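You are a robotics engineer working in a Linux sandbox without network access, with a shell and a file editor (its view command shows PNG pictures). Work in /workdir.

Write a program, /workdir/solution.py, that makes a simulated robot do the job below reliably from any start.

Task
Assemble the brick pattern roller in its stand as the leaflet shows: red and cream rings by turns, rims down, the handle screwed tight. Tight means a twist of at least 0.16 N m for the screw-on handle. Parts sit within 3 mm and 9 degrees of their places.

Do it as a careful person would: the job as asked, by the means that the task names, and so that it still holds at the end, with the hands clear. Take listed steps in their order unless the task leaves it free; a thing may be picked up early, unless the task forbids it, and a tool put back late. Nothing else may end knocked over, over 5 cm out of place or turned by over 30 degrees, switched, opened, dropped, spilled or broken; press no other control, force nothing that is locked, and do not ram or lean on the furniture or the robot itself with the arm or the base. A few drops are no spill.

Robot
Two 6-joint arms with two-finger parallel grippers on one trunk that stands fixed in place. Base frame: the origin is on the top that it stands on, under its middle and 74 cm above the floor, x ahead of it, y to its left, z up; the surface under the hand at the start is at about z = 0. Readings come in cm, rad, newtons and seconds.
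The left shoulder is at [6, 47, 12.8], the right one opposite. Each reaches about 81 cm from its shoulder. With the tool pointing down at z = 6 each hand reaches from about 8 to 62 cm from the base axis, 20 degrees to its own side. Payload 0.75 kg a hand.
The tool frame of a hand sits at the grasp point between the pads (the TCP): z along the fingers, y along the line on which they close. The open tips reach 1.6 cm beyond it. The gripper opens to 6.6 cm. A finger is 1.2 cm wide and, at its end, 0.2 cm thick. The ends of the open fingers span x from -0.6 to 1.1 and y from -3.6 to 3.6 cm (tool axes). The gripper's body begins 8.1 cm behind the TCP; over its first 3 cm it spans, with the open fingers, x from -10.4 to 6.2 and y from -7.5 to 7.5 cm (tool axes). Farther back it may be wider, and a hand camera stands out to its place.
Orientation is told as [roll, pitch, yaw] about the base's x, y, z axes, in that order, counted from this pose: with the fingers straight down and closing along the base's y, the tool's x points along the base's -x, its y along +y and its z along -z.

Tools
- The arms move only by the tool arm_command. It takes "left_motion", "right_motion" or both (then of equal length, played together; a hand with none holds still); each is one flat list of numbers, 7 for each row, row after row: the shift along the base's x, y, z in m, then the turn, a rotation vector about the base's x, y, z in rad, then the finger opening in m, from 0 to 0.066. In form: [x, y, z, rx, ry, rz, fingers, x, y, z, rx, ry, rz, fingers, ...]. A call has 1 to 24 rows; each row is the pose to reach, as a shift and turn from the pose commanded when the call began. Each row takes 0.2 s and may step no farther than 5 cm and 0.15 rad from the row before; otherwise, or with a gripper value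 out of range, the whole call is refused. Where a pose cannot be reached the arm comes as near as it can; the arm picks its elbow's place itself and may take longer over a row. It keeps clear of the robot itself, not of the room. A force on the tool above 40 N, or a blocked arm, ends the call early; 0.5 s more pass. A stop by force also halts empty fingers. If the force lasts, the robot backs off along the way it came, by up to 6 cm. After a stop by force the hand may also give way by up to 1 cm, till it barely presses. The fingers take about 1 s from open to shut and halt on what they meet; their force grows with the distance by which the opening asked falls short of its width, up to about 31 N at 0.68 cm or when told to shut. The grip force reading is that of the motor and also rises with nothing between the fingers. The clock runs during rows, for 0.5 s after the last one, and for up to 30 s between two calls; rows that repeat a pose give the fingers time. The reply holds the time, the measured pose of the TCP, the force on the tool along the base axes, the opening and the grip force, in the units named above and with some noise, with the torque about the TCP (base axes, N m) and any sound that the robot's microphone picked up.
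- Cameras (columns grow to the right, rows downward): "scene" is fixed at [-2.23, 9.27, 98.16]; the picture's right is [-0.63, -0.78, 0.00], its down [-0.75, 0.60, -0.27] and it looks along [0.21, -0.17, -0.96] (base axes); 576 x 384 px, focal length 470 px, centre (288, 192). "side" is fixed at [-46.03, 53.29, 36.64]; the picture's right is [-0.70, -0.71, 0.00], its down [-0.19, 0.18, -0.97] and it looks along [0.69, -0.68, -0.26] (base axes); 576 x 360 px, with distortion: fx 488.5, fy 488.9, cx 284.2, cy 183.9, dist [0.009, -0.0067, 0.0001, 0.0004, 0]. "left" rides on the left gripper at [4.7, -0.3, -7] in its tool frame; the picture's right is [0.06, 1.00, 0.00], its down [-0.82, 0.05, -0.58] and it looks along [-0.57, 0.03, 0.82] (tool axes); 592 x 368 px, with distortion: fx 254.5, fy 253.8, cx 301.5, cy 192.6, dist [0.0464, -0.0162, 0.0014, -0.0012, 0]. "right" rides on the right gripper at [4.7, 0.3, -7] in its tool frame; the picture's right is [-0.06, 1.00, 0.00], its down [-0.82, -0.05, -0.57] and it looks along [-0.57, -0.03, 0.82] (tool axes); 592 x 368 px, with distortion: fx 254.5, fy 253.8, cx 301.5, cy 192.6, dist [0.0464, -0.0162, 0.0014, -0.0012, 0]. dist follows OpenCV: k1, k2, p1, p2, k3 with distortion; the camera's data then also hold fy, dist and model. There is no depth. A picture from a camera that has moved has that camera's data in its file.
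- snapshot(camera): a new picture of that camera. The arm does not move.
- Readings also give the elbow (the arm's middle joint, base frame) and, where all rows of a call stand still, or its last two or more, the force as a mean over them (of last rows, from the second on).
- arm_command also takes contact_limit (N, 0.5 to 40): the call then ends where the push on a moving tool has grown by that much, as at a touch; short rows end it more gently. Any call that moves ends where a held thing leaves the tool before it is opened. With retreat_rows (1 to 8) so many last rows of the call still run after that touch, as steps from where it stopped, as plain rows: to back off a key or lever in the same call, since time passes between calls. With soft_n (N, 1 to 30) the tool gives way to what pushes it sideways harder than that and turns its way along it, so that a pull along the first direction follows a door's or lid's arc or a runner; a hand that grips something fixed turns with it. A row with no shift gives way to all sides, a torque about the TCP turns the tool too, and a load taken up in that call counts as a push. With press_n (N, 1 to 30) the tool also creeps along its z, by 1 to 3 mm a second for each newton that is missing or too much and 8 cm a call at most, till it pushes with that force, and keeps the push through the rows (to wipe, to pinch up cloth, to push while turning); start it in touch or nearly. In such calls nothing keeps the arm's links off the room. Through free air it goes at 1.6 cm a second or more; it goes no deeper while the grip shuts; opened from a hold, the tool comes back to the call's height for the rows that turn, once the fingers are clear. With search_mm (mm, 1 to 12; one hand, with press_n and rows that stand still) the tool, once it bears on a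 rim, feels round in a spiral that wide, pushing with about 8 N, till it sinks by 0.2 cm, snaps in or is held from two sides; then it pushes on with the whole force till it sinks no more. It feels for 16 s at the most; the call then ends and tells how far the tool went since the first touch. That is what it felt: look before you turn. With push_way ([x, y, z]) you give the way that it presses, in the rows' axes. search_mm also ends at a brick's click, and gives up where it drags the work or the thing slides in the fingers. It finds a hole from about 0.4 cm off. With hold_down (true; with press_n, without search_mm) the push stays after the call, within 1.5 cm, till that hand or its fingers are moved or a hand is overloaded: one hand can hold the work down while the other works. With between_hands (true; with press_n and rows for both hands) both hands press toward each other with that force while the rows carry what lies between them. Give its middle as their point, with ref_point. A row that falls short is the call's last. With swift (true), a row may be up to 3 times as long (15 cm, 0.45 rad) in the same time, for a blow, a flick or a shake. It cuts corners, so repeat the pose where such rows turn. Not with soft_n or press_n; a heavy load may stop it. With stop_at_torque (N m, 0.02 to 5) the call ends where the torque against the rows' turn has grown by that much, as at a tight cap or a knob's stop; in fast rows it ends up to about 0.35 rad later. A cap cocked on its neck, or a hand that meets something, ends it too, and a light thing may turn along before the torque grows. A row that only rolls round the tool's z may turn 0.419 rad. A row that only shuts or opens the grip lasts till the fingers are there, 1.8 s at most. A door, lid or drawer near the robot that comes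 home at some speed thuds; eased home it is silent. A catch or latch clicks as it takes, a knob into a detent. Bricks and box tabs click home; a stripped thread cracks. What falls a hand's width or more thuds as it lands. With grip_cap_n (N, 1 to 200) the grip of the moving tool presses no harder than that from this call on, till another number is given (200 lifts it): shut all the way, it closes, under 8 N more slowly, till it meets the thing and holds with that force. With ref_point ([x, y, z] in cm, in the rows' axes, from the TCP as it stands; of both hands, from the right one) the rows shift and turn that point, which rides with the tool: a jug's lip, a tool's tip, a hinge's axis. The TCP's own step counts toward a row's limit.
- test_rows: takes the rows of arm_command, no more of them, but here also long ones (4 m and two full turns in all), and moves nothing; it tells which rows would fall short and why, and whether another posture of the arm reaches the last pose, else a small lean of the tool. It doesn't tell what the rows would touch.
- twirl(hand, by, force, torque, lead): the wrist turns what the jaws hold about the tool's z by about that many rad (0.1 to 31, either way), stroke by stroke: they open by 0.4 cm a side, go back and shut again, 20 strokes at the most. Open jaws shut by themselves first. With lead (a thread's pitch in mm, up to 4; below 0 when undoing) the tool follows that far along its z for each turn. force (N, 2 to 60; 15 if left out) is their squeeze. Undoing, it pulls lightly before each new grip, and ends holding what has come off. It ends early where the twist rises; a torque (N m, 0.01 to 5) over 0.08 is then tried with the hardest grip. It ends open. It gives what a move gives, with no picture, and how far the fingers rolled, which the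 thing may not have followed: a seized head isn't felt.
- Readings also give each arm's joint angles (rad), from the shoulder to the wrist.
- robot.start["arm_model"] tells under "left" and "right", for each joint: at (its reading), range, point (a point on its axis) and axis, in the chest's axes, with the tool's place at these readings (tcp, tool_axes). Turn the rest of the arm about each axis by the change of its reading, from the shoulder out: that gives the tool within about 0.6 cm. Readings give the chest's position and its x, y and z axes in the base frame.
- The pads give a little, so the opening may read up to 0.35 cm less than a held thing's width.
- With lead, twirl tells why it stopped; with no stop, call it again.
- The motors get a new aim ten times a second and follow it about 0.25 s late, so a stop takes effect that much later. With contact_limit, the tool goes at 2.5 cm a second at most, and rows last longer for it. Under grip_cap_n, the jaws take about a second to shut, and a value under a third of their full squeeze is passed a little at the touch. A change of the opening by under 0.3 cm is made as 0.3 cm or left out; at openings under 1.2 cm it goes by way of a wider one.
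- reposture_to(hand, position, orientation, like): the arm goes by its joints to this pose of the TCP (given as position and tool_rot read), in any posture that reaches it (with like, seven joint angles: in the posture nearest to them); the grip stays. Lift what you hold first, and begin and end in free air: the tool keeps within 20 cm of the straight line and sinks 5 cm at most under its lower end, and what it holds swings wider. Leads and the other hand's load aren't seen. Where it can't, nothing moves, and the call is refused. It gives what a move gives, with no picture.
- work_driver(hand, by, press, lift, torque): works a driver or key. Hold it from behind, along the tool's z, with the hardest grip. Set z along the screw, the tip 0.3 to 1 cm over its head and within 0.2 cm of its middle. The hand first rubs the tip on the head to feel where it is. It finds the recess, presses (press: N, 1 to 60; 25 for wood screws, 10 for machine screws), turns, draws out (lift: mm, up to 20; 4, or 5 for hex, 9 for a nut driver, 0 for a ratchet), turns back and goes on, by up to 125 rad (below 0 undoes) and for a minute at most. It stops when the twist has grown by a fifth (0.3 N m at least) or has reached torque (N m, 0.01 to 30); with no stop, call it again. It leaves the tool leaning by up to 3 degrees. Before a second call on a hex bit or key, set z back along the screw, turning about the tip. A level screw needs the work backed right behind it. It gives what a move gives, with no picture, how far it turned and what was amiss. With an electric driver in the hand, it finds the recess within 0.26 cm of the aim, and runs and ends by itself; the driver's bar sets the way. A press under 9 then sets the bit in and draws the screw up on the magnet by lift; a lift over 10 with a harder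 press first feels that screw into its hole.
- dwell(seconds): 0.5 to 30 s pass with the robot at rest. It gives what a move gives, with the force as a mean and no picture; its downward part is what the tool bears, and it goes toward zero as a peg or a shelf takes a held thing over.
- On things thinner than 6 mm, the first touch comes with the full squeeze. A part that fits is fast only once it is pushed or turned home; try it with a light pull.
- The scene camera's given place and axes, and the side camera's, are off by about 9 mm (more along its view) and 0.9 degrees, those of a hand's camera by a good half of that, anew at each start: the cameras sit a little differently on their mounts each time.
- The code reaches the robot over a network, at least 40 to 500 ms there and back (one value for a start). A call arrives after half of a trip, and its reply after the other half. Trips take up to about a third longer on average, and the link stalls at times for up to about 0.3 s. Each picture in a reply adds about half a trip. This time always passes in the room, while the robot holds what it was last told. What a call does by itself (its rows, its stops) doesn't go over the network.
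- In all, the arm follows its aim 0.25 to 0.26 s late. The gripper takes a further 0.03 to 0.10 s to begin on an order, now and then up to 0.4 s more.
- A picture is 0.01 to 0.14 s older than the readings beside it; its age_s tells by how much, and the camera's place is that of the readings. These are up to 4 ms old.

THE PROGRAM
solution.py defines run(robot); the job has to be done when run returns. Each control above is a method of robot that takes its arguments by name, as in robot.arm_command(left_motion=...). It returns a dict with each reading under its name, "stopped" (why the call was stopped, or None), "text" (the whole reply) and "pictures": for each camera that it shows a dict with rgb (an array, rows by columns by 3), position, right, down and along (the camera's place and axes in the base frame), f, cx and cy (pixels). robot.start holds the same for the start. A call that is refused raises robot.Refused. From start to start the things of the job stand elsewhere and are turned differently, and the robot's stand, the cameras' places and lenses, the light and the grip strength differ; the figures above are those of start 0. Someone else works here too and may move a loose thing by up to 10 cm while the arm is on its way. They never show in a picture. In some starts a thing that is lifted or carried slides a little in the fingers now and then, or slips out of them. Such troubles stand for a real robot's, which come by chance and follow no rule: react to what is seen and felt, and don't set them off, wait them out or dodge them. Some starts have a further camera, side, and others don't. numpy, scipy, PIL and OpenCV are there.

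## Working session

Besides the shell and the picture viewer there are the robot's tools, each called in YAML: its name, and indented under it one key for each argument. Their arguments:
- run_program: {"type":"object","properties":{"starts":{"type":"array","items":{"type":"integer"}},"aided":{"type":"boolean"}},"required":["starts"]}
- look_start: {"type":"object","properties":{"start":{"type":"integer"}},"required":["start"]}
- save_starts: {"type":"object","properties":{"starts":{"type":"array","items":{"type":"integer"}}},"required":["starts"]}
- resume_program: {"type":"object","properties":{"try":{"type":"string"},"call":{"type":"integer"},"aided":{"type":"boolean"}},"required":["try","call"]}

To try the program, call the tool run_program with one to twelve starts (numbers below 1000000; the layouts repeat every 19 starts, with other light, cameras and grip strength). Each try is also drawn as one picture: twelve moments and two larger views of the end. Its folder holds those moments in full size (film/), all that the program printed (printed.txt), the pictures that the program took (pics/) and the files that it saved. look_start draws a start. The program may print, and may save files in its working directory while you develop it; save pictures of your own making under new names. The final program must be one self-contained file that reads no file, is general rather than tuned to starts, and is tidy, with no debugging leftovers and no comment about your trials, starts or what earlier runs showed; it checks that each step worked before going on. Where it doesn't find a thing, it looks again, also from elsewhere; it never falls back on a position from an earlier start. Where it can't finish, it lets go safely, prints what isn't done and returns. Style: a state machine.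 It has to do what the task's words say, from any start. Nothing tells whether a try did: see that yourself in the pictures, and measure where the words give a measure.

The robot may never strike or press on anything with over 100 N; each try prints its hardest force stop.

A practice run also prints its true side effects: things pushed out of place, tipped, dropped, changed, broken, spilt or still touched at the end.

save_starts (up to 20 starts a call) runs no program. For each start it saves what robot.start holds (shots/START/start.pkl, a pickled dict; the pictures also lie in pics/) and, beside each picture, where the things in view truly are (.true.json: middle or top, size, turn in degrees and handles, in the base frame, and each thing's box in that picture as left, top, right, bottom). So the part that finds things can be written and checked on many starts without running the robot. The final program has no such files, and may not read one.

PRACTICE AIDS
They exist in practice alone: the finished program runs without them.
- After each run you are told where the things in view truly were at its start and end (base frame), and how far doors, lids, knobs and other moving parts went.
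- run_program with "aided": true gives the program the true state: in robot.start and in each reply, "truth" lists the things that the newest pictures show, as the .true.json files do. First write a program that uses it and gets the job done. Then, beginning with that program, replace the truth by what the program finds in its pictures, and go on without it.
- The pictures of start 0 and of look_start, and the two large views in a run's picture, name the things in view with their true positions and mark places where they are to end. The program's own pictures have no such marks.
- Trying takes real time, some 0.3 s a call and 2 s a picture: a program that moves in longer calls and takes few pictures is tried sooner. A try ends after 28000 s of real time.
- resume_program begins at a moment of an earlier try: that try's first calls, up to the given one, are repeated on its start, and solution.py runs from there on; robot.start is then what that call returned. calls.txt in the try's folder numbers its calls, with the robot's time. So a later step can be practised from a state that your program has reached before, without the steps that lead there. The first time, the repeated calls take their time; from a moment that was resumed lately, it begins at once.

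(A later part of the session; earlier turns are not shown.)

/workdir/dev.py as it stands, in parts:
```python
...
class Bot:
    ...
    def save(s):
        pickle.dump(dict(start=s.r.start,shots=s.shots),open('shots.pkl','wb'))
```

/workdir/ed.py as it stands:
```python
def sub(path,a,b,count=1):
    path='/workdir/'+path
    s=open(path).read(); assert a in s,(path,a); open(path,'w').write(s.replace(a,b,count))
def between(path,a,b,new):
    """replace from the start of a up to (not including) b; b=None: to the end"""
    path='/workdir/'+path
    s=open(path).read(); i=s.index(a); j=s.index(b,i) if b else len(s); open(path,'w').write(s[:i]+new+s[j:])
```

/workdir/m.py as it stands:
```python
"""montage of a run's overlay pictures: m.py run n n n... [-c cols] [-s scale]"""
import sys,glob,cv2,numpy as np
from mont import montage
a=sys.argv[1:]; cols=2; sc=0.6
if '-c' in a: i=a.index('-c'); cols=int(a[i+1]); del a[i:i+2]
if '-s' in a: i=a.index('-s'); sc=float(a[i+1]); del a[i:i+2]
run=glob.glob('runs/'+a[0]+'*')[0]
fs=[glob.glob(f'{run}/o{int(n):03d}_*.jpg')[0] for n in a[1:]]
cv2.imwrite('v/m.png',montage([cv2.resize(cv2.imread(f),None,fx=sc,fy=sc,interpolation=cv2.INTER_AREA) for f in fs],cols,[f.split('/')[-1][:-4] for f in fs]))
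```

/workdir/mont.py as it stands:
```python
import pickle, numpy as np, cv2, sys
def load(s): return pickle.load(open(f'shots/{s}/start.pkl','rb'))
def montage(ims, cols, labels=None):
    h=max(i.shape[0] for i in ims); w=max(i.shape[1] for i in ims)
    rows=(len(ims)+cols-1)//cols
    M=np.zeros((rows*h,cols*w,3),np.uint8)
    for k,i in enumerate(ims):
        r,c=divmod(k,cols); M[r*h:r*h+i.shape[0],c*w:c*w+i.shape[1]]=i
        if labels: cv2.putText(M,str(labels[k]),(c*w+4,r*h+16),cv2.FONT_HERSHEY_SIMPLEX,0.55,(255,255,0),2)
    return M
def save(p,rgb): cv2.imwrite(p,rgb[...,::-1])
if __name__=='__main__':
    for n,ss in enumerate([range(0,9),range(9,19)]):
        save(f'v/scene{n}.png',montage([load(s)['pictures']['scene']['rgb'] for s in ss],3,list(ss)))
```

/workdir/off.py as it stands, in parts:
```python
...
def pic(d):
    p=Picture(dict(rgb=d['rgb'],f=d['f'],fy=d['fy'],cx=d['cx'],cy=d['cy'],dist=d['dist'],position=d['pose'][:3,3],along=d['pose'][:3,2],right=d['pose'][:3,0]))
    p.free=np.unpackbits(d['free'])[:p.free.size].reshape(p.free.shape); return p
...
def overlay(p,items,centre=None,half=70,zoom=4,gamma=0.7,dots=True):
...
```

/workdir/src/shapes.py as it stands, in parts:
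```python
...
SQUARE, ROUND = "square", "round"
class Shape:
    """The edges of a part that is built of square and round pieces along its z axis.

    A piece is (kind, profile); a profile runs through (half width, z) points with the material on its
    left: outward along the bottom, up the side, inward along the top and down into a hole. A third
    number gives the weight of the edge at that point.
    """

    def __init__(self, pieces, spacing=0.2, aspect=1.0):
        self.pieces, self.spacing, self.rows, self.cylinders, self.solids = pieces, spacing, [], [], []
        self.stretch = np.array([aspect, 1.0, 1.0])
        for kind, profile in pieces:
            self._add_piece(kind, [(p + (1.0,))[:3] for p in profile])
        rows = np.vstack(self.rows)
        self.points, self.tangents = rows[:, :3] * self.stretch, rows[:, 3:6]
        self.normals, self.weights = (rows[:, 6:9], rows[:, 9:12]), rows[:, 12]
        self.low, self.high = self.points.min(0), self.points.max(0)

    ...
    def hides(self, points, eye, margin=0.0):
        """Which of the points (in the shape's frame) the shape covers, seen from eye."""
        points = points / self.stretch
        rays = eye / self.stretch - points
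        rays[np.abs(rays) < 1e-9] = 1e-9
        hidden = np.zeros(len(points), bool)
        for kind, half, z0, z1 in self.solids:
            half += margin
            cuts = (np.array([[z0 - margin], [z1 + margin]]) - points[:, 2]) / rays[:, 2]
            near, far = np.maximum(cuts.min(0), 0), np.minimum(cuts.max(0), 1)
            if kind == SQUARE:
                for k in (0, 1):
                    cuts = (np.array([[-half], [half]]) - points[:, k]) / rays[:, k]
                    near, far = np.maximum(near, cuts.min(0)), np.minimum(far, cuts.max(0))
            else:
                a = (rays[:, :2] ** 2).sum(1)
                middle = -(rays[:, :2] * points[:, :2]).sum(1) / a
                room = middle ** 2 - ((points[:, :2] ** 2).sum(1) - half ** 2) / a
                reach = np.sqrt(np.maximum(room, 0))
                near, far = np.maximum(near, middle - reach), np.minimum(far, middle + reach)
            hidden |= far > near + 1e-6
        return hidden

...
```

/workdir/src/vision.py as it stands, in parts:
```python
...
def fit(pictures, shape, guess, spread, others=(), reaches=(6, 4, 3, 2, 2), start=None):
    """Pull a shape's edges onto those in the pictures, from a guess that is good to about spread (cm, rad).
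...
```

resume_program:
  try: "015_start0"
  call: 54
  aided: true

```text
start 0: the program ran to its end; ended at 333 s after 115 calls; force stops 0; side effects: none; picture: runs/021_start0/film.png
truly, at the start (base frame, cm): roller stand middle [17.3, -2.1, 2.5], turned -89.0 degrees; roller axle middle [25.5, -27.5, 8.3], turned -90.0 degrees; end disc middle [11.5, -19.0, 1.3], turned -90.0 degrees; red pattern ring middle [11.0, 21.0, 1.4], turned -90.0 degrees; cream pattern ring middle [17.7, 12.0, 1.4], turned 1.0 degrees; red pattern ring middle [8.7, 13.3, 1.4], turned 76.0 degrees; cream pattern ring middle [28.0, 21.0, 1.4], turned -90.0 degrees; red pattern ring middle [20.9, 24.8, 1.4], turned -85.0 degrees; cream pattern ring middle [26.3, 12.9, 1.4], turned -59.0 degrees; end disc middle [25.5, -19.0, 1.3], turned -90.0 degrees; screw-on handle middle [11.5, -28.0, 3.6], turned -90.0 degrees; roller leaflet middle [46.6, -9.7, 13.3], turned -89.0 degrees; ring parts board middle [19.5, 16.5, 0.4], turned -90.0 degrees; axle parts board middle [19.5, -23.5, 1.9], turned -90.0 degrees; grey trial tile middle [51.0, -41.5, 0.4], turned -99.0 degrees
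truly, at the end (base frame, cm): roller stand middle [17.3, -2.1, 2.5], turned -89.0 degrees; roller axle middle [17.3, -2.1, 9.1], turned 1.0 degrees; end disc middle [11.5, -19.0, 1.3], turned -90.0 degrees; red pattern ring middle [11.0, 21.0, 1.4], turned -90.0 degrees; cream pattern ring middle [17.7, 12.0, 1.4], turned 1.0 degrees; red pattern ring middle [8.7, 13.3, 1.4], turned 76.0 degrees; cream pattern ring middle [28.0, 21.0, 1.4], turned -90.0 degrees; red pattern ring middle [17.3, -2.2, 8.7], turned -89.0 degrees; cream pattern ring middle [23.5, 14.2, 1.4], turned -58.0 degrees; end disc middle [17.4, -2.2, 7.7], turned -179.0 degrees; screw-on handle middle [11.4, -28.0, 3.6], turned -90.0 degrees; ring parts board middle [19.5, 16.5, 0.4], turned -90.0 degrees; roller leaflet middle [46.6, -9.7, 13.3], turned -89.0 degrees; axle parts board middle [19.5, -23.5, 1.9], turned -90.0 degrees; sealed plaster tub middle [48.5, 56.5, 6.4], turned -75.0 degrees
```

```bash
cd /workdir && grep -v "miss \|pic \|settle [01] " runs/021_start0/log.txt | cut -c1-180 | sed -n '22,110p'
```

```text
149   sight 0.77 0.80 [-0.216 -0.025  0.594 -0.003  0.008 -0.005] [0.466 0.052 0.356 0.008 0.015 0.025] moved [-0.124 -0.206  0.256 -0.018  0.    -0.007]
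149 fused [-0.087 -0.037  0.673 -0.004  0.003 -0.   ]
149   truth axle [17.2 -2.2 12.8] err [-0.24  0.1  -0.09] yaw 1.0 err 0.9 tilt 0.2/0
149   truth stand [17.3 -2.1  2.5] err [-0.38  0.11 -0.26] yaw -89.0 err 0.9 tilt 0.3/0
152   lower 2.9 [ 0.014 -0.055  2.933  0.002  0.001 -0.003] [1.0, 1.6, 2.4]
153   lower 2.4 [ 0.091 -0.138  2.399  0.003 -0.    -0.005] [1.7, 0.9, 3.0]
154   lower 1.8 [ 0.    -0.024  1.83   0.004  0.005 -0.008] [5.4, 11.0, 1.6]
155   lower 0.7 [ 0.08  -0.033  1.072  0.002 -0.    -0.008] [3.9, 6.9, 2.5]
156   lower 0.0 [ 0.081 -0.088  0.097  0.001 -0.    -0.01 ] [2.6, 3.9, 8.5]
156 STATE release call 72 done 0
159   truth axle [17.3 -2.1  9.1] err [-0.36  0.08 -0.26] yaw 1.0 err 0.9 tilt 0.3/0
159 STATE choose call 75 done 1
159 plan end disc 5.499604225709737 right [ 25.015 -18.972   0.735] [ 0.838  0.412  1.576  0.177  1.607 -2.785]
159 travel left height 0 margin 0.00 least 4.34 [ 0.25 -0.75  2.    0.    1.5   0.25]
165 travel right height 0 margin 0.00 least 1.60 [ 0.838  0.412  1.576  0.177  1.607 -2.785]
168 STATE pick call 77 done 1
168 look end disc 1.58 0.82 [ 0.265  0.24  -0.025 -0.01   0.024  0.058]
168   truth end disc [ 25.5 -19.    1.3] err [-0.21  0.25 -0.13] yaw -90.0 err -1.0 tilt 0.7/0
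173   settle 2 [ 0.047  0.006 -0.078 -0.     0.002 -0.001]
173 look end disc 1.63 0.82 [-0.034 -0.017 -0.048  0.001  0.007 -0.   ]
173   truth end disc [ 25.5 -19.    1.3] err [-0.24  0.23 -0.17] yaw -90.0 err -1.0 tilt 0.5/0
176 at grasp [ 0.144  0.035 -0.19   0.001  0.003  0.004]
179 gripped 4.73 31.5
181 in hand 0.83 [ 0.028 -0.006  0.025  0.004  0.001  0.01 ] width 4.73
181 STATE carry call 87 done 1
181 route 0.5840806862108595
181 travel right height 25 margin 0.00 least 0.61 [ 1.147  0.131  1.555  0.467  1.176 -1.084]
190 travel left height 0 margin 0.00 least 1.88 [ 1.347 -0.235  1.782  0.002  1.094 -0.005]
194 STATE insert call 90 done 1
194 in hand 0.81 [-0.021 -0.015 -0.011 -0.003  0.008  0.001] width 4.73
194   sight 0.75 0.82 [ 0.231 -0.102  2.582 -0.002 -0.001  0.008] [0.16  0.093 0.176 0.008 0.009 0.024] moved [-0.035 -0.008  0.124 -0.001  0.001 -0.012]
194   sight 0.71 0.71 [ 0.706  0.011  2.227 -0.017  0.028  0.001] [0.416 0.113 0.3   0.014 0.014 0.035] moved [-0.183  0.221  0.606 -0.016 -0.002 -0.015]
194 fused [ 0.237 -0.102  2.59  -0.007  0.008  0.006]
194   truth end disc [17.3 -2.4 19.3] err [-0.45  0.12 -0.01] yaw -178.0 err 0.0 tilt 0.3/0
194   truth axle [17.3 -2.1  9.1] err [-0.34 -0.   -0.15] yaw 1.0 err 0.7 tilt 0.4/0
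200   settle 2 [-0.058 -0.155 -0.058 -0.    -0.003  0.001]
202   settle end [ 0.066  0.256  0.074 -0.006  0.001  0.001]
202 in hand 0.84 [ 0.004 -0.006 -0.007 -0.001 -0.004  0.002] width 4.73
202   sight 0.81 0.84 [ 0.178 -0.248  1.005  0.    -0.017  0.009] [0.158 0.09  0.148 0.008 0.009 0.023] moved [-0.077  0.184  0.091  0.01   0.006 -0.012]
202   sight 0.74 0.74 [ 0.627 -0.091  0.664 -0.016  0.015  0.003] [0.41  0.111 0.306 0.015 0.015 0.034] moved [-0.206  0.349  0.49  -0.002  0.    -0.012]
202 fused [ 0.19  -0.228  1.016 -0.005 -0.009  0.007]
202   truth end disc [17.1 -2.3 17.8] err [-0.38  0.1  -0.  ] yaw -178.0 err -0.1 tilt 0.8/1
202   truth axle [17.3 -2.1  9.1] err [-0.34  0.04 -0.07] yaw 1.0 err 0.5 tilt 0.3/0
205 in hand 0.84 [0.003 0.006 0.006 0.002 0.001 0.001] width 4.73
205   sight 0.82 0.84 [-0.014 -0.068  0.847  0.006 -0.009 -0.002] [0.156 0.09  0.143 0.008 0.009 0.023] moved [0.019 0.162 0.004 0.01  0.003 0.005]
205   sight 0.72 0.72 [ 0.417  0.078  0.465 -0.009  0.018 -0.002] [0.407 0.111 0.305 0.015 0.015 0.034] moved [-0.126  0.38   0.401 -0.001 -0.002 -0.01 ]
205 fused [-0.039 -0.066  0.824  0.001 -0.002 -0.003]
205   truth end disc [17.3 -2.1 17.6] err [-0.36  0.11  0.03] yaw -179.0 err 0.6 tilt 0.4/0
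205   truth axle [17.3 -2.1  9.1] err [-0.27  0.04 -0.04] yaw 1.0 err 0.7 tilt 0.3/0
208   lower 8.8 [ 0.03  -0.023  8.807  0.    -0.004 -0.002] [0.6, 2.2, 4.2]
209   lower 8.3 [-0.01  -0.003  8.397  0.001 -0.001 -0.004] [0.4, 2.1, 5.3]
210   lower 7.7 [ 0.065 -0.047  7.652 -0.    -0.004 -0.002] [0.3, 1.4, 4.6]
212   lower 6.6 [ 0.067 -0.067  6.638  0.    -0.002 -0.002] [0.9, 2.4, 4.0]
213   lower 5.1 [ 0.041  0.009  5.2   -0.    -0.002 -0.001] [0.4, 1.3, 5.5]
214   lower 3.6 [-0.018  0.004  3.719 -0.001  0.001 -0.004] [0.5, 2.0, 4.0]
216   lower 2.1 [ 0.092 -0.052  2.23  -0.     0.001 -0.001] [1.4, 2.6, 5.1]
217   lower 0.6 [ 0.046  0.014  0.732 -0.002  0.001 -0.002] [1.0, 2.6, 3.6]
218   lower 0.0 [ 0.062  0.002  0.081 -0.003  0.001 -0.004] [0.7, 2.5, 3.3]
218 STATE release call 110 done 1
221   truth end disc [17.4 -2.2  7.7] err [-0.36  0.14  0.01] yaw -179.0 err 0.7 tilt 0.3/0
221 STATE choose call 113 done 2
221 plan red ring 4.1534033003028625 left [20.573 25.013  1.041] [ 0.705 -0.148  2.261  0.323  1.125 -2.017]
221 travel right height 0 margin 0.00 least 2.48 [ 0.25 -0.75  2.    0.    1.5   0.25]
228 travel left height 0 margin 0.00 least 5.24 [ 0.705 -0.148  2.261  0.323  1.125 -2.017]
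232 STATE pick call 115 done 2
232 look red ring 1.48 0.75 [ 0.222 -0.115 -0.094 -0.005  0.027  0.029]
232   truth red ring [20.9 24.8  1.4] err [-0.11  0.11  0.11] yaw -85.0 err -0.3 tilt 1.3/0
234 look red ring 1.44 0.70 [-0.026 -0.028 -0.006  0.009 -0.001 -0.003]
234   truth red ring [20.9 24.8  1.4] err [-0.13  0.07  0.1 ] yaw -85.0 err -0.5 tilt 1.6/0
237 at grasp [ 0.015 -0.01   0.002 -0.002 -0.002 -0.006]
240 gripped 4.42 30.9
241 in hand 0.79 [-0.13  -0.078 -0.077 -0.007  0.016  0.004] width 4.42
241 STATE carry call 123 done 2
241 route 1.5636528108662637
241 travel left height 12 margin 0.00 least 0.57 [ 1.224  0.457  1.01   0.326  1.599 -1.344]
246 travel right height 0 margin 0.00 least 3.02 [ 1.083 -0.302  1.864  0.366  1.155 -0.259]
250 STATE insert call 125 done 2
250 in hand 0.77 [-0.006 -0.021 -0.027 -0.007 -0.004  0.005] width 4.42
250   sight 0.77 0.76 [-0.155 -0.059  2.784  0.    -0.012  0.007] [0.105 0.084 0.204 0.009 0.008 0.022] moved [-0.102  0.036 -0.009 -0.001  0.006 -0.006]
250   sight 0.73 0.76 [-0.198  0.462  2.467  0.003 -0.009  0.006] [0.056 0.443 0.302 0.016 0.016 0.036] moved [-0.265 -0.271  0.101  0.002  0.001 -0.028]
250 fused [-0.173 -0.054  2.786 -0.    -0.012  0.006]
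250   truth red ring [17.2 -2.2 19.6] err [-0.36  0.16  0.09] yaw -88.0 err -0.0 tilt 0.6/1
250   truth axle [17.3 -2.1  9.1] err [-0.3   0.08 -0.05] yaw 1.0 err 0.7 tilt 0.3/0
257   settle 2 [ 0.149  0.103  0.174  0.004  0.    -0.001]
259   settle end [ 0.033  0.055  0.064  0.001  0.001 -0.001]
259 in hand 0.74 [-0.013 -0.007 -0.014  0.     0.003 -0.008] width 4.42
259   sight 0.79 0.75 [-0.064 -0.066  0.963  0.001  0.005 -0.   ] [0.122 0.094 0.166 0.01  0.011 0.022] moved [ 0.115  0.061  0.151  0.002 -0.002 -0.012]
259   sight 0.74 0.73 [ 0.002  0.479  0.808 -0.002 -0.007 -0.005] [0.059 0.443 0.315 0.017 0.017 0.037] moved [-0.18  -0.259  0.123  0.003 -0.004 -0.02 ]
259 fused [ 0.001  0.001  1.118 -0.     0.    -0.003]
```

```bash
cd /workdir && grep -v "miss \|settle [01] " runs/021_start0/log.txt | cut -c1-180 | sed -n '/^259 fused/,$p' | tail -52; grep -n "pic" runs/021_start0/log.txt | awk '{print $3,$4}' | tr '\n' ' '
```

```text
267   sight 0.72 0.73 [-0.011  0.53   0.722  0.002 -0.006  0.006] [0.062 0.438 0.339 0.018 0.018 0.038] moved [ 0.013  0.347 -0.261  0.026 -0.013 -0.014]
267   pic 24 sight
267 fused [ 0.086  0.098  0.91   0.007 -0.008  0.001]
267   truth red ring [17.4 -2.1 17.5] err [-0.4   0.13  0.01] yaw -88.0 err -0.5 tilt 0.3/1
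267   truth axle [17.3 -2.1  9.1] err [-0.46  0.   -0.35] yaw 1.0 err 0.4 tilt 0.6/0
270   lower 7.9 [-0.003 -0.029  8.056 -0.003  0.001 -0.001] [6.9, -18.1, 3.2]
271   lower 7.4 [-0.035 -0.028  7.676 -0.003  0.002 -0.001] [6.1, -14.9, 3.9]
272   lower 6.8 [ 0.066  0.061  6.93  -0.003  0.001  0.001] [-1.1, 0.9, -0.3]
274   lower 5.7 [ 0.12  -0.01   6.262 -0.007 -0.002 -0.003] [1.1, -1.8, 4.4]
275   lower 4.2 [ 0.123  0.067  4.759 -0.008 -0.002 -0.002] [0.1, -1.4, 4.3]
276   lower 2.7 [ 0.112 -0.093  3.251 -0.009 -0.003 -0.001] [1.0, -1.3, 5.5]
278   lower 1.2 [ 0.028 -0.073  1.755 -0.007 -0.004 -0.003] [1.4, -2.0, 4.9]
279   lower 0.0 [ 0.046 -0.132  0.582 -0.007 -0.002  0.002] [1.3, -0.3, 5.1]
279 STATE release call 147 done 2
282   pic 25 done
282   truth red ring [17.3 -2.2  8.7] err [-0.47  0.1  -0.3 ] yaw -89.0 err 0.4 tilt 0.6/0
282 STATE choose call 150 done 3
282 plan cream ring 4.216052012089412 left [27.571 21.225  1.081] [ 1.142 -0.011  2.122 -0.413  1.026  1.609]
282 travel right height 0 margin 0.00 least 2.80 [ 0.25 -0.75  2.    0.    1.5   0.25]
287 travel left height 0 margin 0.00 least 2.11 [ 1.142 -0.011  2.122 -0.413  1.026  1.609]
295 STATE pick call 153 done 3
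295 look cream ring 1.36 0.66 [-0.055 -0.479 -0.193 -0.008 -0.019  0.172]
295   pic 26 pick
295   truth cream ring [28.  21.   1.4] err [-0.5  -0.26  0.03] yaw -90.0 err 9.5 tilt 1.3/0
295 STATE choose call 154 done 3
295 plan cream ring 5.058268916625192 left [27.513 20.75   0.879] [ 0.645  0.091  1.99   0.348  1.161 -1.964]
295 travel left height 0 margin 0.00 least 4.06 [ 0.645  0.091  1.99   0.348  1.161 -1.964]
304 STATE pick call 156 done 3
304 look cream ring 1.53 0.77 [ 0.348  0.291 -0.005  0.003  0.008 -0.178]
304   pic 27 pick
304   truth cream ring [28.  21.   1.4] err [-0.2   0.09  0.03] yaw -90.0 err -0.7 tilt 1.0/0
304 STATE choose call 157 done 3
304 plan cream ring 5.047349002383743 left [27.808 21.094  0.883] [ 1.143 -0.008  2.129 -0.427  1.009  1.618]
304 travel left height 0 margin 0.00 least 4.03 [ 1.143 -0.008  2.129 -0.427  1.009  1.618]
313 STATE pick call 159 done 3
313 look cream ring 1.40 0.69 [-0.23  -0.361  0.043 -0.008 -0.017 -0.08 ]
313   pic 28 pick
313   truth cream ring [28.  21.   1.4] err [-0.44 -0.27  0.07] yaw -90.0 err -5.3 tilt 1.6/0
318   settle 2 [ 0.268  0.009  0.017  0.002  0.001 -0.005]
320   settle end [ 0.039 -0.197 -0.062 -0.003 -0.001  0.002]
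320 look cream ring 1.26 0.56 [ 0.08   0.097 -0.226  0.039  0.001  0.201]
320   pic 29 pick
320   truth cream ring [28.  21.   1.4] err [-0.35 -0.2  -0.15] yaw -90.0 err 6.2 tilt 3.0/0
320 STATE choose call 165 done 3
320 plan cream ring 5.910608763966594 right [25.861 13.074  0.699] [ 1.133  0.704  1.069  0.347  1.009 -0.827]
320 travel left height 0 margin 0.00 least 2.15 [ 0.25 -0.75  2.    0.    1.5   0.25]
325 travel right height 0 margin 0.00 least 4.86 [ 1.133  0.704  1.069  0.347  1.009 -0.827]
332 STATE pick call 168 done 3
332 look cream ring 0.40 0.26 [-0.268 -0.14  -0.426 -0.028  0.031  0.544]
332   pic 30 pick
332   truth cream ring [23.5 14.2  1.4] err [ 2.2  -1.35 -0.57] yaw -58.0 err 28.7 tilt 4.8/0
332 real time 87 cpu 8
1 sight 2 sight 3 sight 4 sight 5 sight 6 sight 7 done pick call 8 pick 9 pick 10 sight 11 sight 12 sight 13 sight 14 sight 15 sight 16 done pick call 17 pick 18 pick 19 sight 20 sight 21 sight 22 sight 23 sight 24 sight 25 done pick call 26 pick pick call 27 pick pick call 28 pick 29 pick pick call 30 pick 
```

```bash
cd /workdir && python m.py 021_start0 26 29 21 22 25 30; grep "miss\|settle\|lower" runs/021_start0/log.txt | sed -n '/^25[0-9]/,/^280/p' | cut -c1-130 | head -36
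```

```text
250     miss right [-3.  6. -1. -2.  5.  3.] bias [ 2. -5. -6.  0. -2.  3.]
253     miss left [-4.  3.  2. -3. -0. -4.] bias [ -5.  -9. -14.   4.   6.  -5.]
253   settle 0 [ 0.311  0.08   0.142  0.002  0.003 -0.002]
255     miss left [ -0.  15. -10.  -1.  11.   0.] bias [ -2. -11. -15.   5.   6.  -2.]
255   settle 1 [ 0.158  0.078  0.434  0.015  0.004 -0.002]
257     miss left [-2.  6. -3.  0.  2. -2.] bias [ -2. -22.  -7.   6.  -1.  -2.]
257   settle 2 [ 0.149  0.103  0.174  0.004  0.    -0.001]
259     miss left [-0.  3. -3. -1.  2.  1.] bias [ -0. -27.  -5.   6.  -3.  -1.]
259   settle end [ 0.033  0.055  0.064  0.001  0.001 -0.001]
262     miss left [-0. -5.  1.  1. -2. -4.] bias [ -0. -28.  -3.   6.  -4.  -2.]
262   settle 0 [-0.059 -0.008 -0.189 -0.005 -0.002  0.005]
263     miss left [ 2. -1.  1.  1.  1.  3.] bias [  0. -25.  -4.   6.  -2.   1.]
263   settle 1 [-0.075 -0.073  0.032  0.002 -0.    -0.001]
265     miss left [-2. -3.  8.  1. -7. -2.] bias [ -1. -24.  -5.   5.  -3.  -1.]
265   settle 2 [ 0.138  0.014  0.073 -0.002 -0.001 -0.002]
267     miss left [ 2.  1.  3. -3. -0. -2.] bias [  1. -22. -10.   5.   2.   1.]
267   settle end [ 0.057 -0.059  0.184  0.004  0.004  0.002]
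270     miss left [-0. -1. -3.  1.  2. -0.] bias [ -1. -23. -13.   7.   2.   2.]
270   lower 7.9 [-0.003 -0.029  8.056 -0.003  0.001 -0.001] [6.9, -18.1, 3.2]
271     miss left [-1. -1. -6.  3.  6.  0.] bias [ -1. -23. -13.   7.   2.   2.]
271   lower 7.4 [-0.035 -0.028  7.676 -0.003  0.002 -0.001] [6.1, -14.9, 3.9]
272     miss left [-3. -4.  3.  2. -1. -3.] bias [ -1. -23. -13.   7.   2.   2.]
272   lower 6.8 [ 0.066  0.061  6.93  -0.003  0.001  0.001] [-1.1, 0.9, -0.3]
274     miss left [ -3.  -5. -10.   1.   9.  -3.] bias [ -1. -23. -13.   7.   2.   2.]
274   lower 5.7 [ 0.12  -0.01   6.262 -0.007 -0.002 -0.003] [1.1, -1.8, 4.4]
275     miss left [-3. -9. -3.  0.  6. -4.] bias [ -1. -23. -13.   7.   2.   2.]
275   lower 4.2 [ 0.123  0.067  4.759 -0.008 -0.002 -0.002] [0.1, -1.4, 4.3]
276     miss left [-2. -6. -8. -1.  5. -0.] bias [ -1. -23. -13.   7.   2.   2.]
276   lower 2.7 [ 0.112 -0.093  3.251 -0.009 -0.003 -0.001] [1.0, -1.3, 5.5]
278     miss left [ 0. -7. -7. -1.  7. -0.] bias [ -1. -23. -13.   7.   2.   2.]
278   lower 1.2 [ 0.028 -0.073  1.755 -0.007 -0.004 -0.003] [1.4, -2.0, 4.9]
279     miss left [-0. -6. -9. -1.  7.  5.] bias [ -1. -23. -13.   7.   2.   2.]
279   lower 0.0 [ 0.046 -0.132  0.582 -0.007 -0.002  0.002] [1.3, -0.3, 5.1]
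282     miss left [-0. -2. -3. -1.  3.  3.] bias [ -1. -23. -13.   7.   2.   2.]
287     miss right [ 4. -7. -1.  5.  1. -2.] bias [ 4. -9. -5.  2. -5.  0.]
295     miss left [-1. -4. -9. 10.  4. -5.] bias [ -0. -22. -11.   8.   0.   0.]
```

View /workdir/v/m.png

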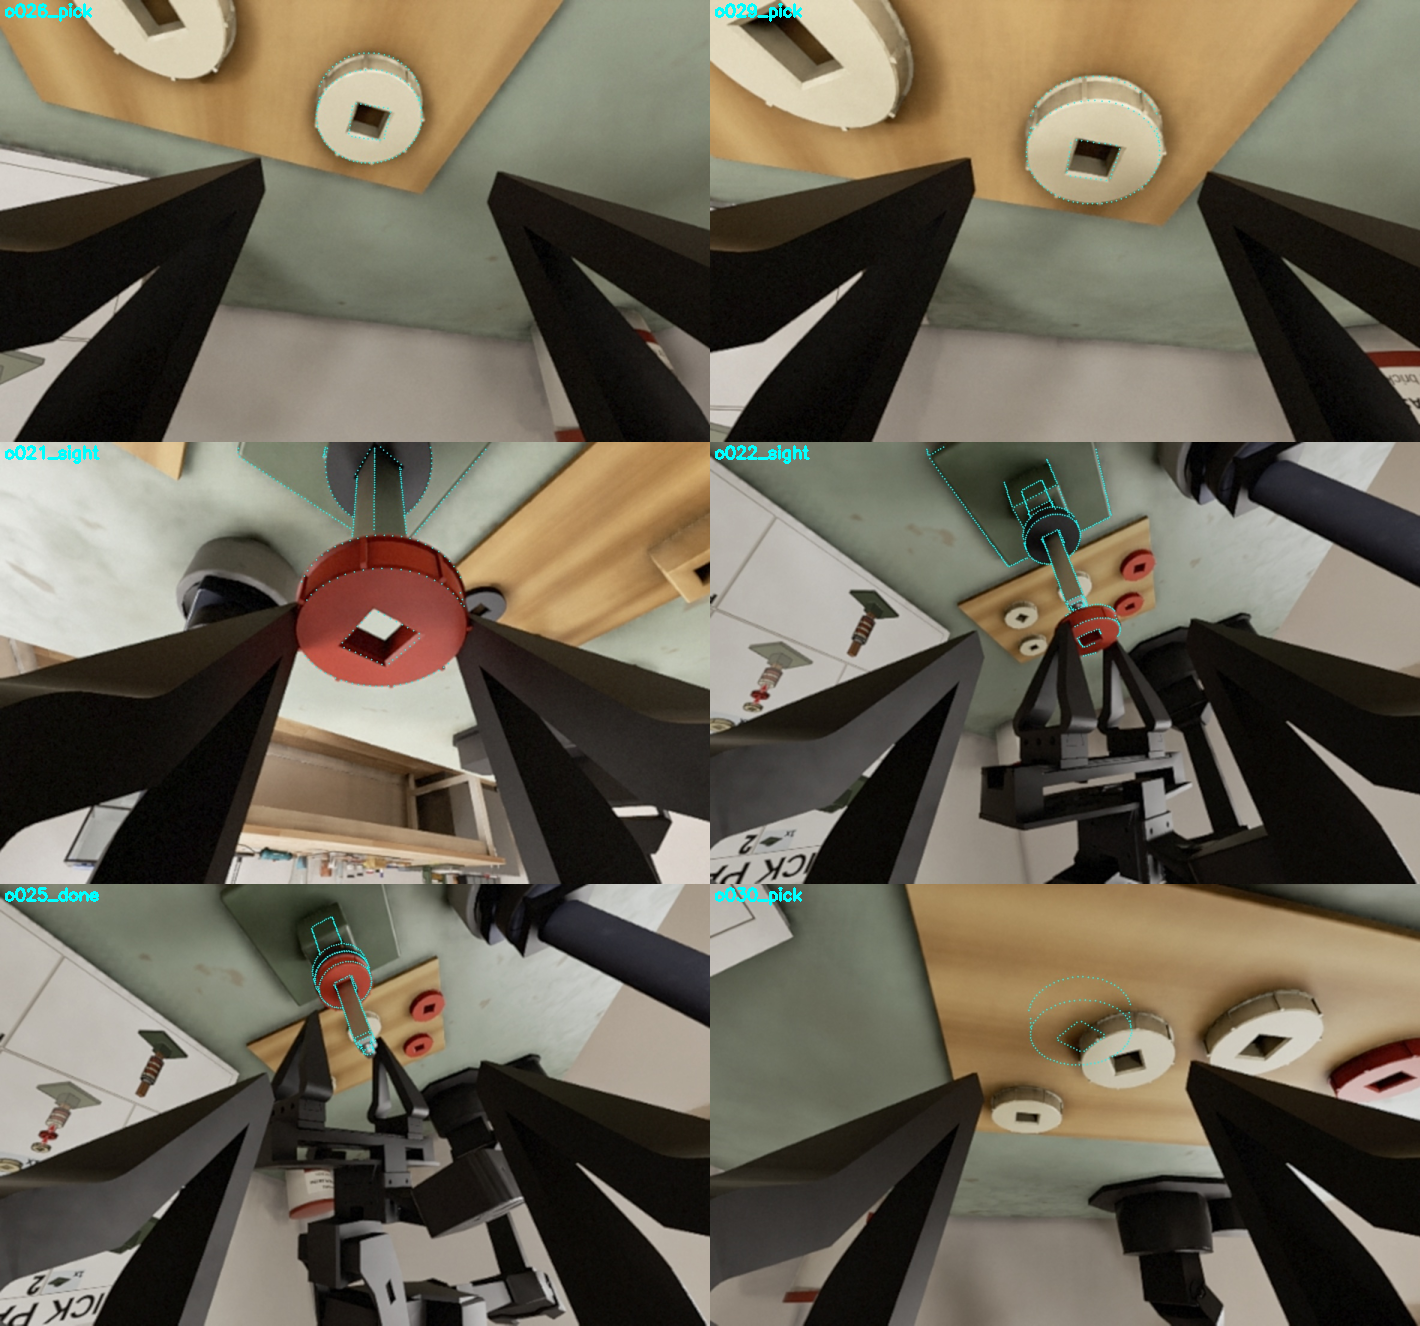

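```bash
cd /workdir && ls runs/021_start0/pics | grep png | tr '\n' ' ' | cut -c1-900; python - <<'EOF'
import cv2,glob,numpy as np
from mont import montage
fs=sorted(glob.glob('/workdir/runs/021_start0/pics/*left.png'))
def crop(f,x,y,h,z):
    im=cv2.imread(f); im=((im/255)**0.7*255).astype(np.uint8); return cv2.resize(im[y-h:y+h,x-h:x+h],(600,600),interpolation=cv2.INTER_CUBIC)
import pickle
r=sorted(glob.glob('/workdir/runs/021_start0/pics/*right.png'))
a=pickle.load(open('/workdir/runs/021_start0/s021.pkl','rb'))['rgb'][...,::-1]; cv2.imwrite('v/a.png',a)
b=pickle.load(open('/workdir/runs/021_start0/s012.pkl','rb'))['rgb'][...,::-1]; cv2.imwrite('v/b.png',b)
cv2.imwrite('v/m.png',montage([crop(fs[-1],320,117,65,4),crop('v/a.png',318,145,80,4),crop('v/b.png',300,150,85,4)],3))
EOF
```

```text
070_right.png 074_right.png 075_left.png 081_right.png 082_left.png 084_right.png 085_left.png 094_left.png 098_right.png 102_right.png 108_right.png 113_right.png 114_left.png 120_right.png 121_left.png 123_right.png 124_left.png 138_left.png 141_left.png 144_left.png 149_left.png 153_left.png 154_right.png 159_left.png 160_right.png 166_left.png 167_right.png 179_right.png 184_left.png 187_left.png 191_left.png 196_left.png 201_right.png 
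```

View /workdir/v/m.png

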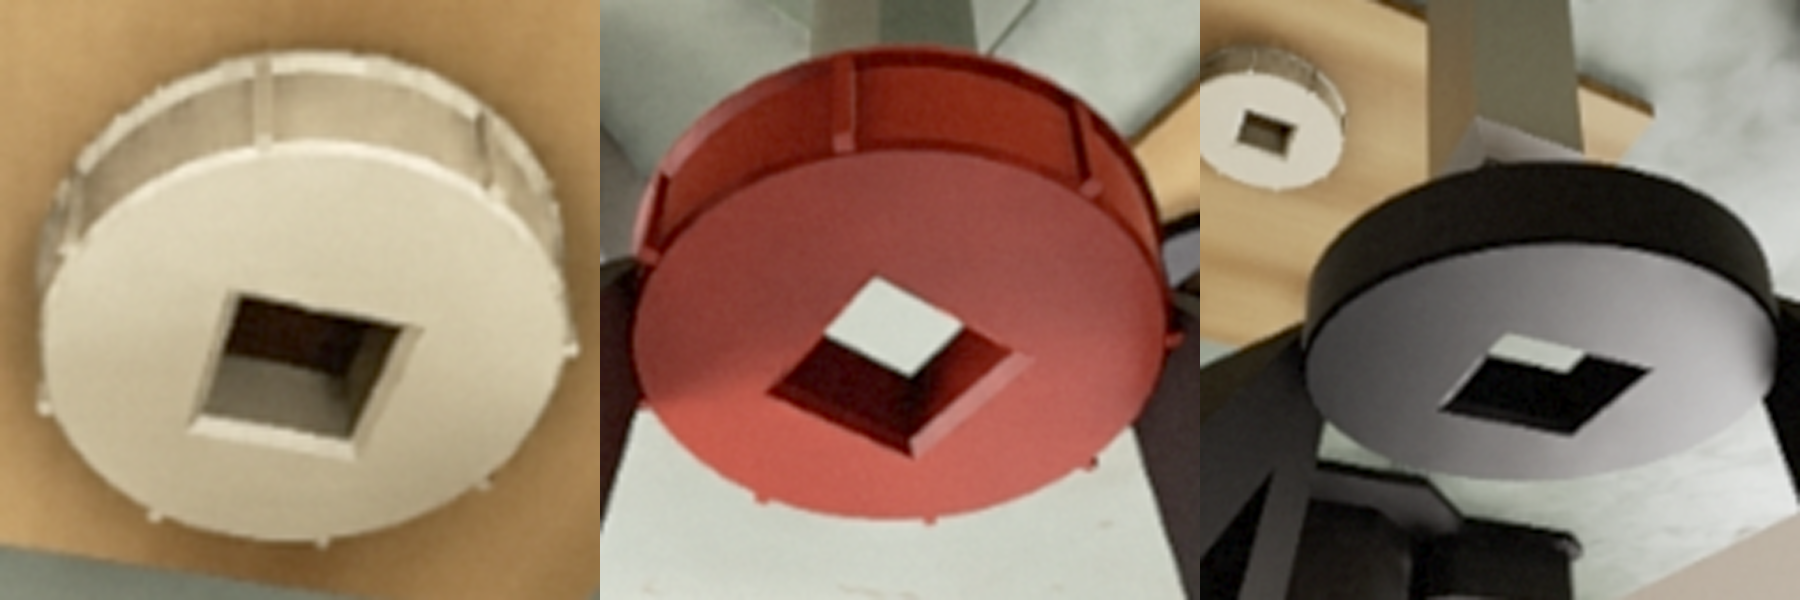

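```bash
cd /workdir && export OMP_NUM_THREADS=1 && python - <<'EOF'
from ed import *
sub('src/shapes.py',"def __init__(self, pieces, spacing=0.2, aspect=1.0):","def __init__(self, pieces, spacing=0.2, aspect=1.0, bore=0.0):")
sub('src/shapes.py',"        self.stretch = np.array([aspect, 1.0, 1.0])","        self.stretch, self.bore = np.array([aspect, 1.0, 1.0]), bore")
sub('src/shapes.py',"    number gives the weight of the edge at that point.","    number gives the weight of the edge at that point. bore is the half width of a square hole to look into.")
sub('src/shapes.py','''        hidden = np.zeros(len(points), bool)
''','''        hidden = np.zeros(len(points), bool)
        in_bore = (np.abs(points[:, :2]).max(1) < self.bore) * ((np.sign(rays) * self.bore - points) / rays)[:, :2].min(1)
''')
sub('src/shapes.py',"np.maximum(cuts.min(0), 0), np.minimum(cuts.max(0), 1)","np.maximum(cuts.min(0), in_bore), np.minimum(cuts.max(0), 1)")
EOF
cat > t7.py <<'EOF'
from off import *
def model(h,r,rim,outer,inner,depth,low):
    side = [(0, 0), (rim, 0), (rim, 0.12, 0), (r, 0.12, 0)] if rim > r else [(0, 0), (r, 0)]
    return Shape([(ROUND, side + [(r, h), (0, h)]),(SQUARE, [(1.2, h), (outer, h), (inner, h - depth), (inner, low), (outer, 0, 0)])],0.1,bore=0.8)
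def resid(sh,data):
    tot=0
    for p,pose in data:
        q=fit([p],sh,pose,(.2,.2,.2,.05,.05,.05),reaches=(3,2,2)); tot+=q[1]
    return tot/len(data)
for name,ns,x in (('disc',(10,12,14),[.9,2.41,2.41,.86,.73,.12,.12]),('red',(19,21,23),[1.1,2.27,2.37,.86,.73,.12,.12])):
    data=[]
    for n in ns:
        d=pickle.load(open(f'runs/021_start0/s{n:03d}.pkl','rb')); data.append((pic(d),d['items'][-1][1]))
    x=np.array(x); best=resid(model(*x),data); print(name,best)
    for it in range(3):
        for k in (3,4,5,6,1,2)[:6 if name=='red' else 4]:
            for dlt in (.02,-.02):
                while True:
                    y=x.copy(); y[k]+=dlt; s=resid(model(*y),data)
                    if s>best+1e-4: best,x=s,y
                    else: break
        print(x,best)
    p,pose=data[1]; pose=fit([p],model(*x),pose,(.2,.2,.2,.05,.05,.05))[0]
    save(f'v/{name}.png',overlay(p,[(model(*x),pose)],pose[:3,3],80,4))
import cv2
cv2.imwrite('v/m.png',np.hstack([cv2.imread('v/disc.png'),cv2.imread('v/red.png')]))
EOF
python t7.py
```

```text
disc 0.8069445939689094
[0.9  2.41 2.41 0.82 0.73 0.12 0.12] 0.821479008853884
[0.9  2.41 2.41 0.82 0.73 0.12 0.12] 0.821479008853884
[0.9  2.41 2.41 0.82 0.73 0.12 0.12] 0.821479008853884
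red 0.7784330085388295
[1.1  2.25 2.37 0.84 0.73 0.14 0.18] 0.834759314971118
[1.1  2.25 2.37 0.84 0.73 0.14 0.16] 0.8386342863049056
[1.1  2.25 2.37 0.84 0.73 0.14 0.16] 0.8386342863049056
```

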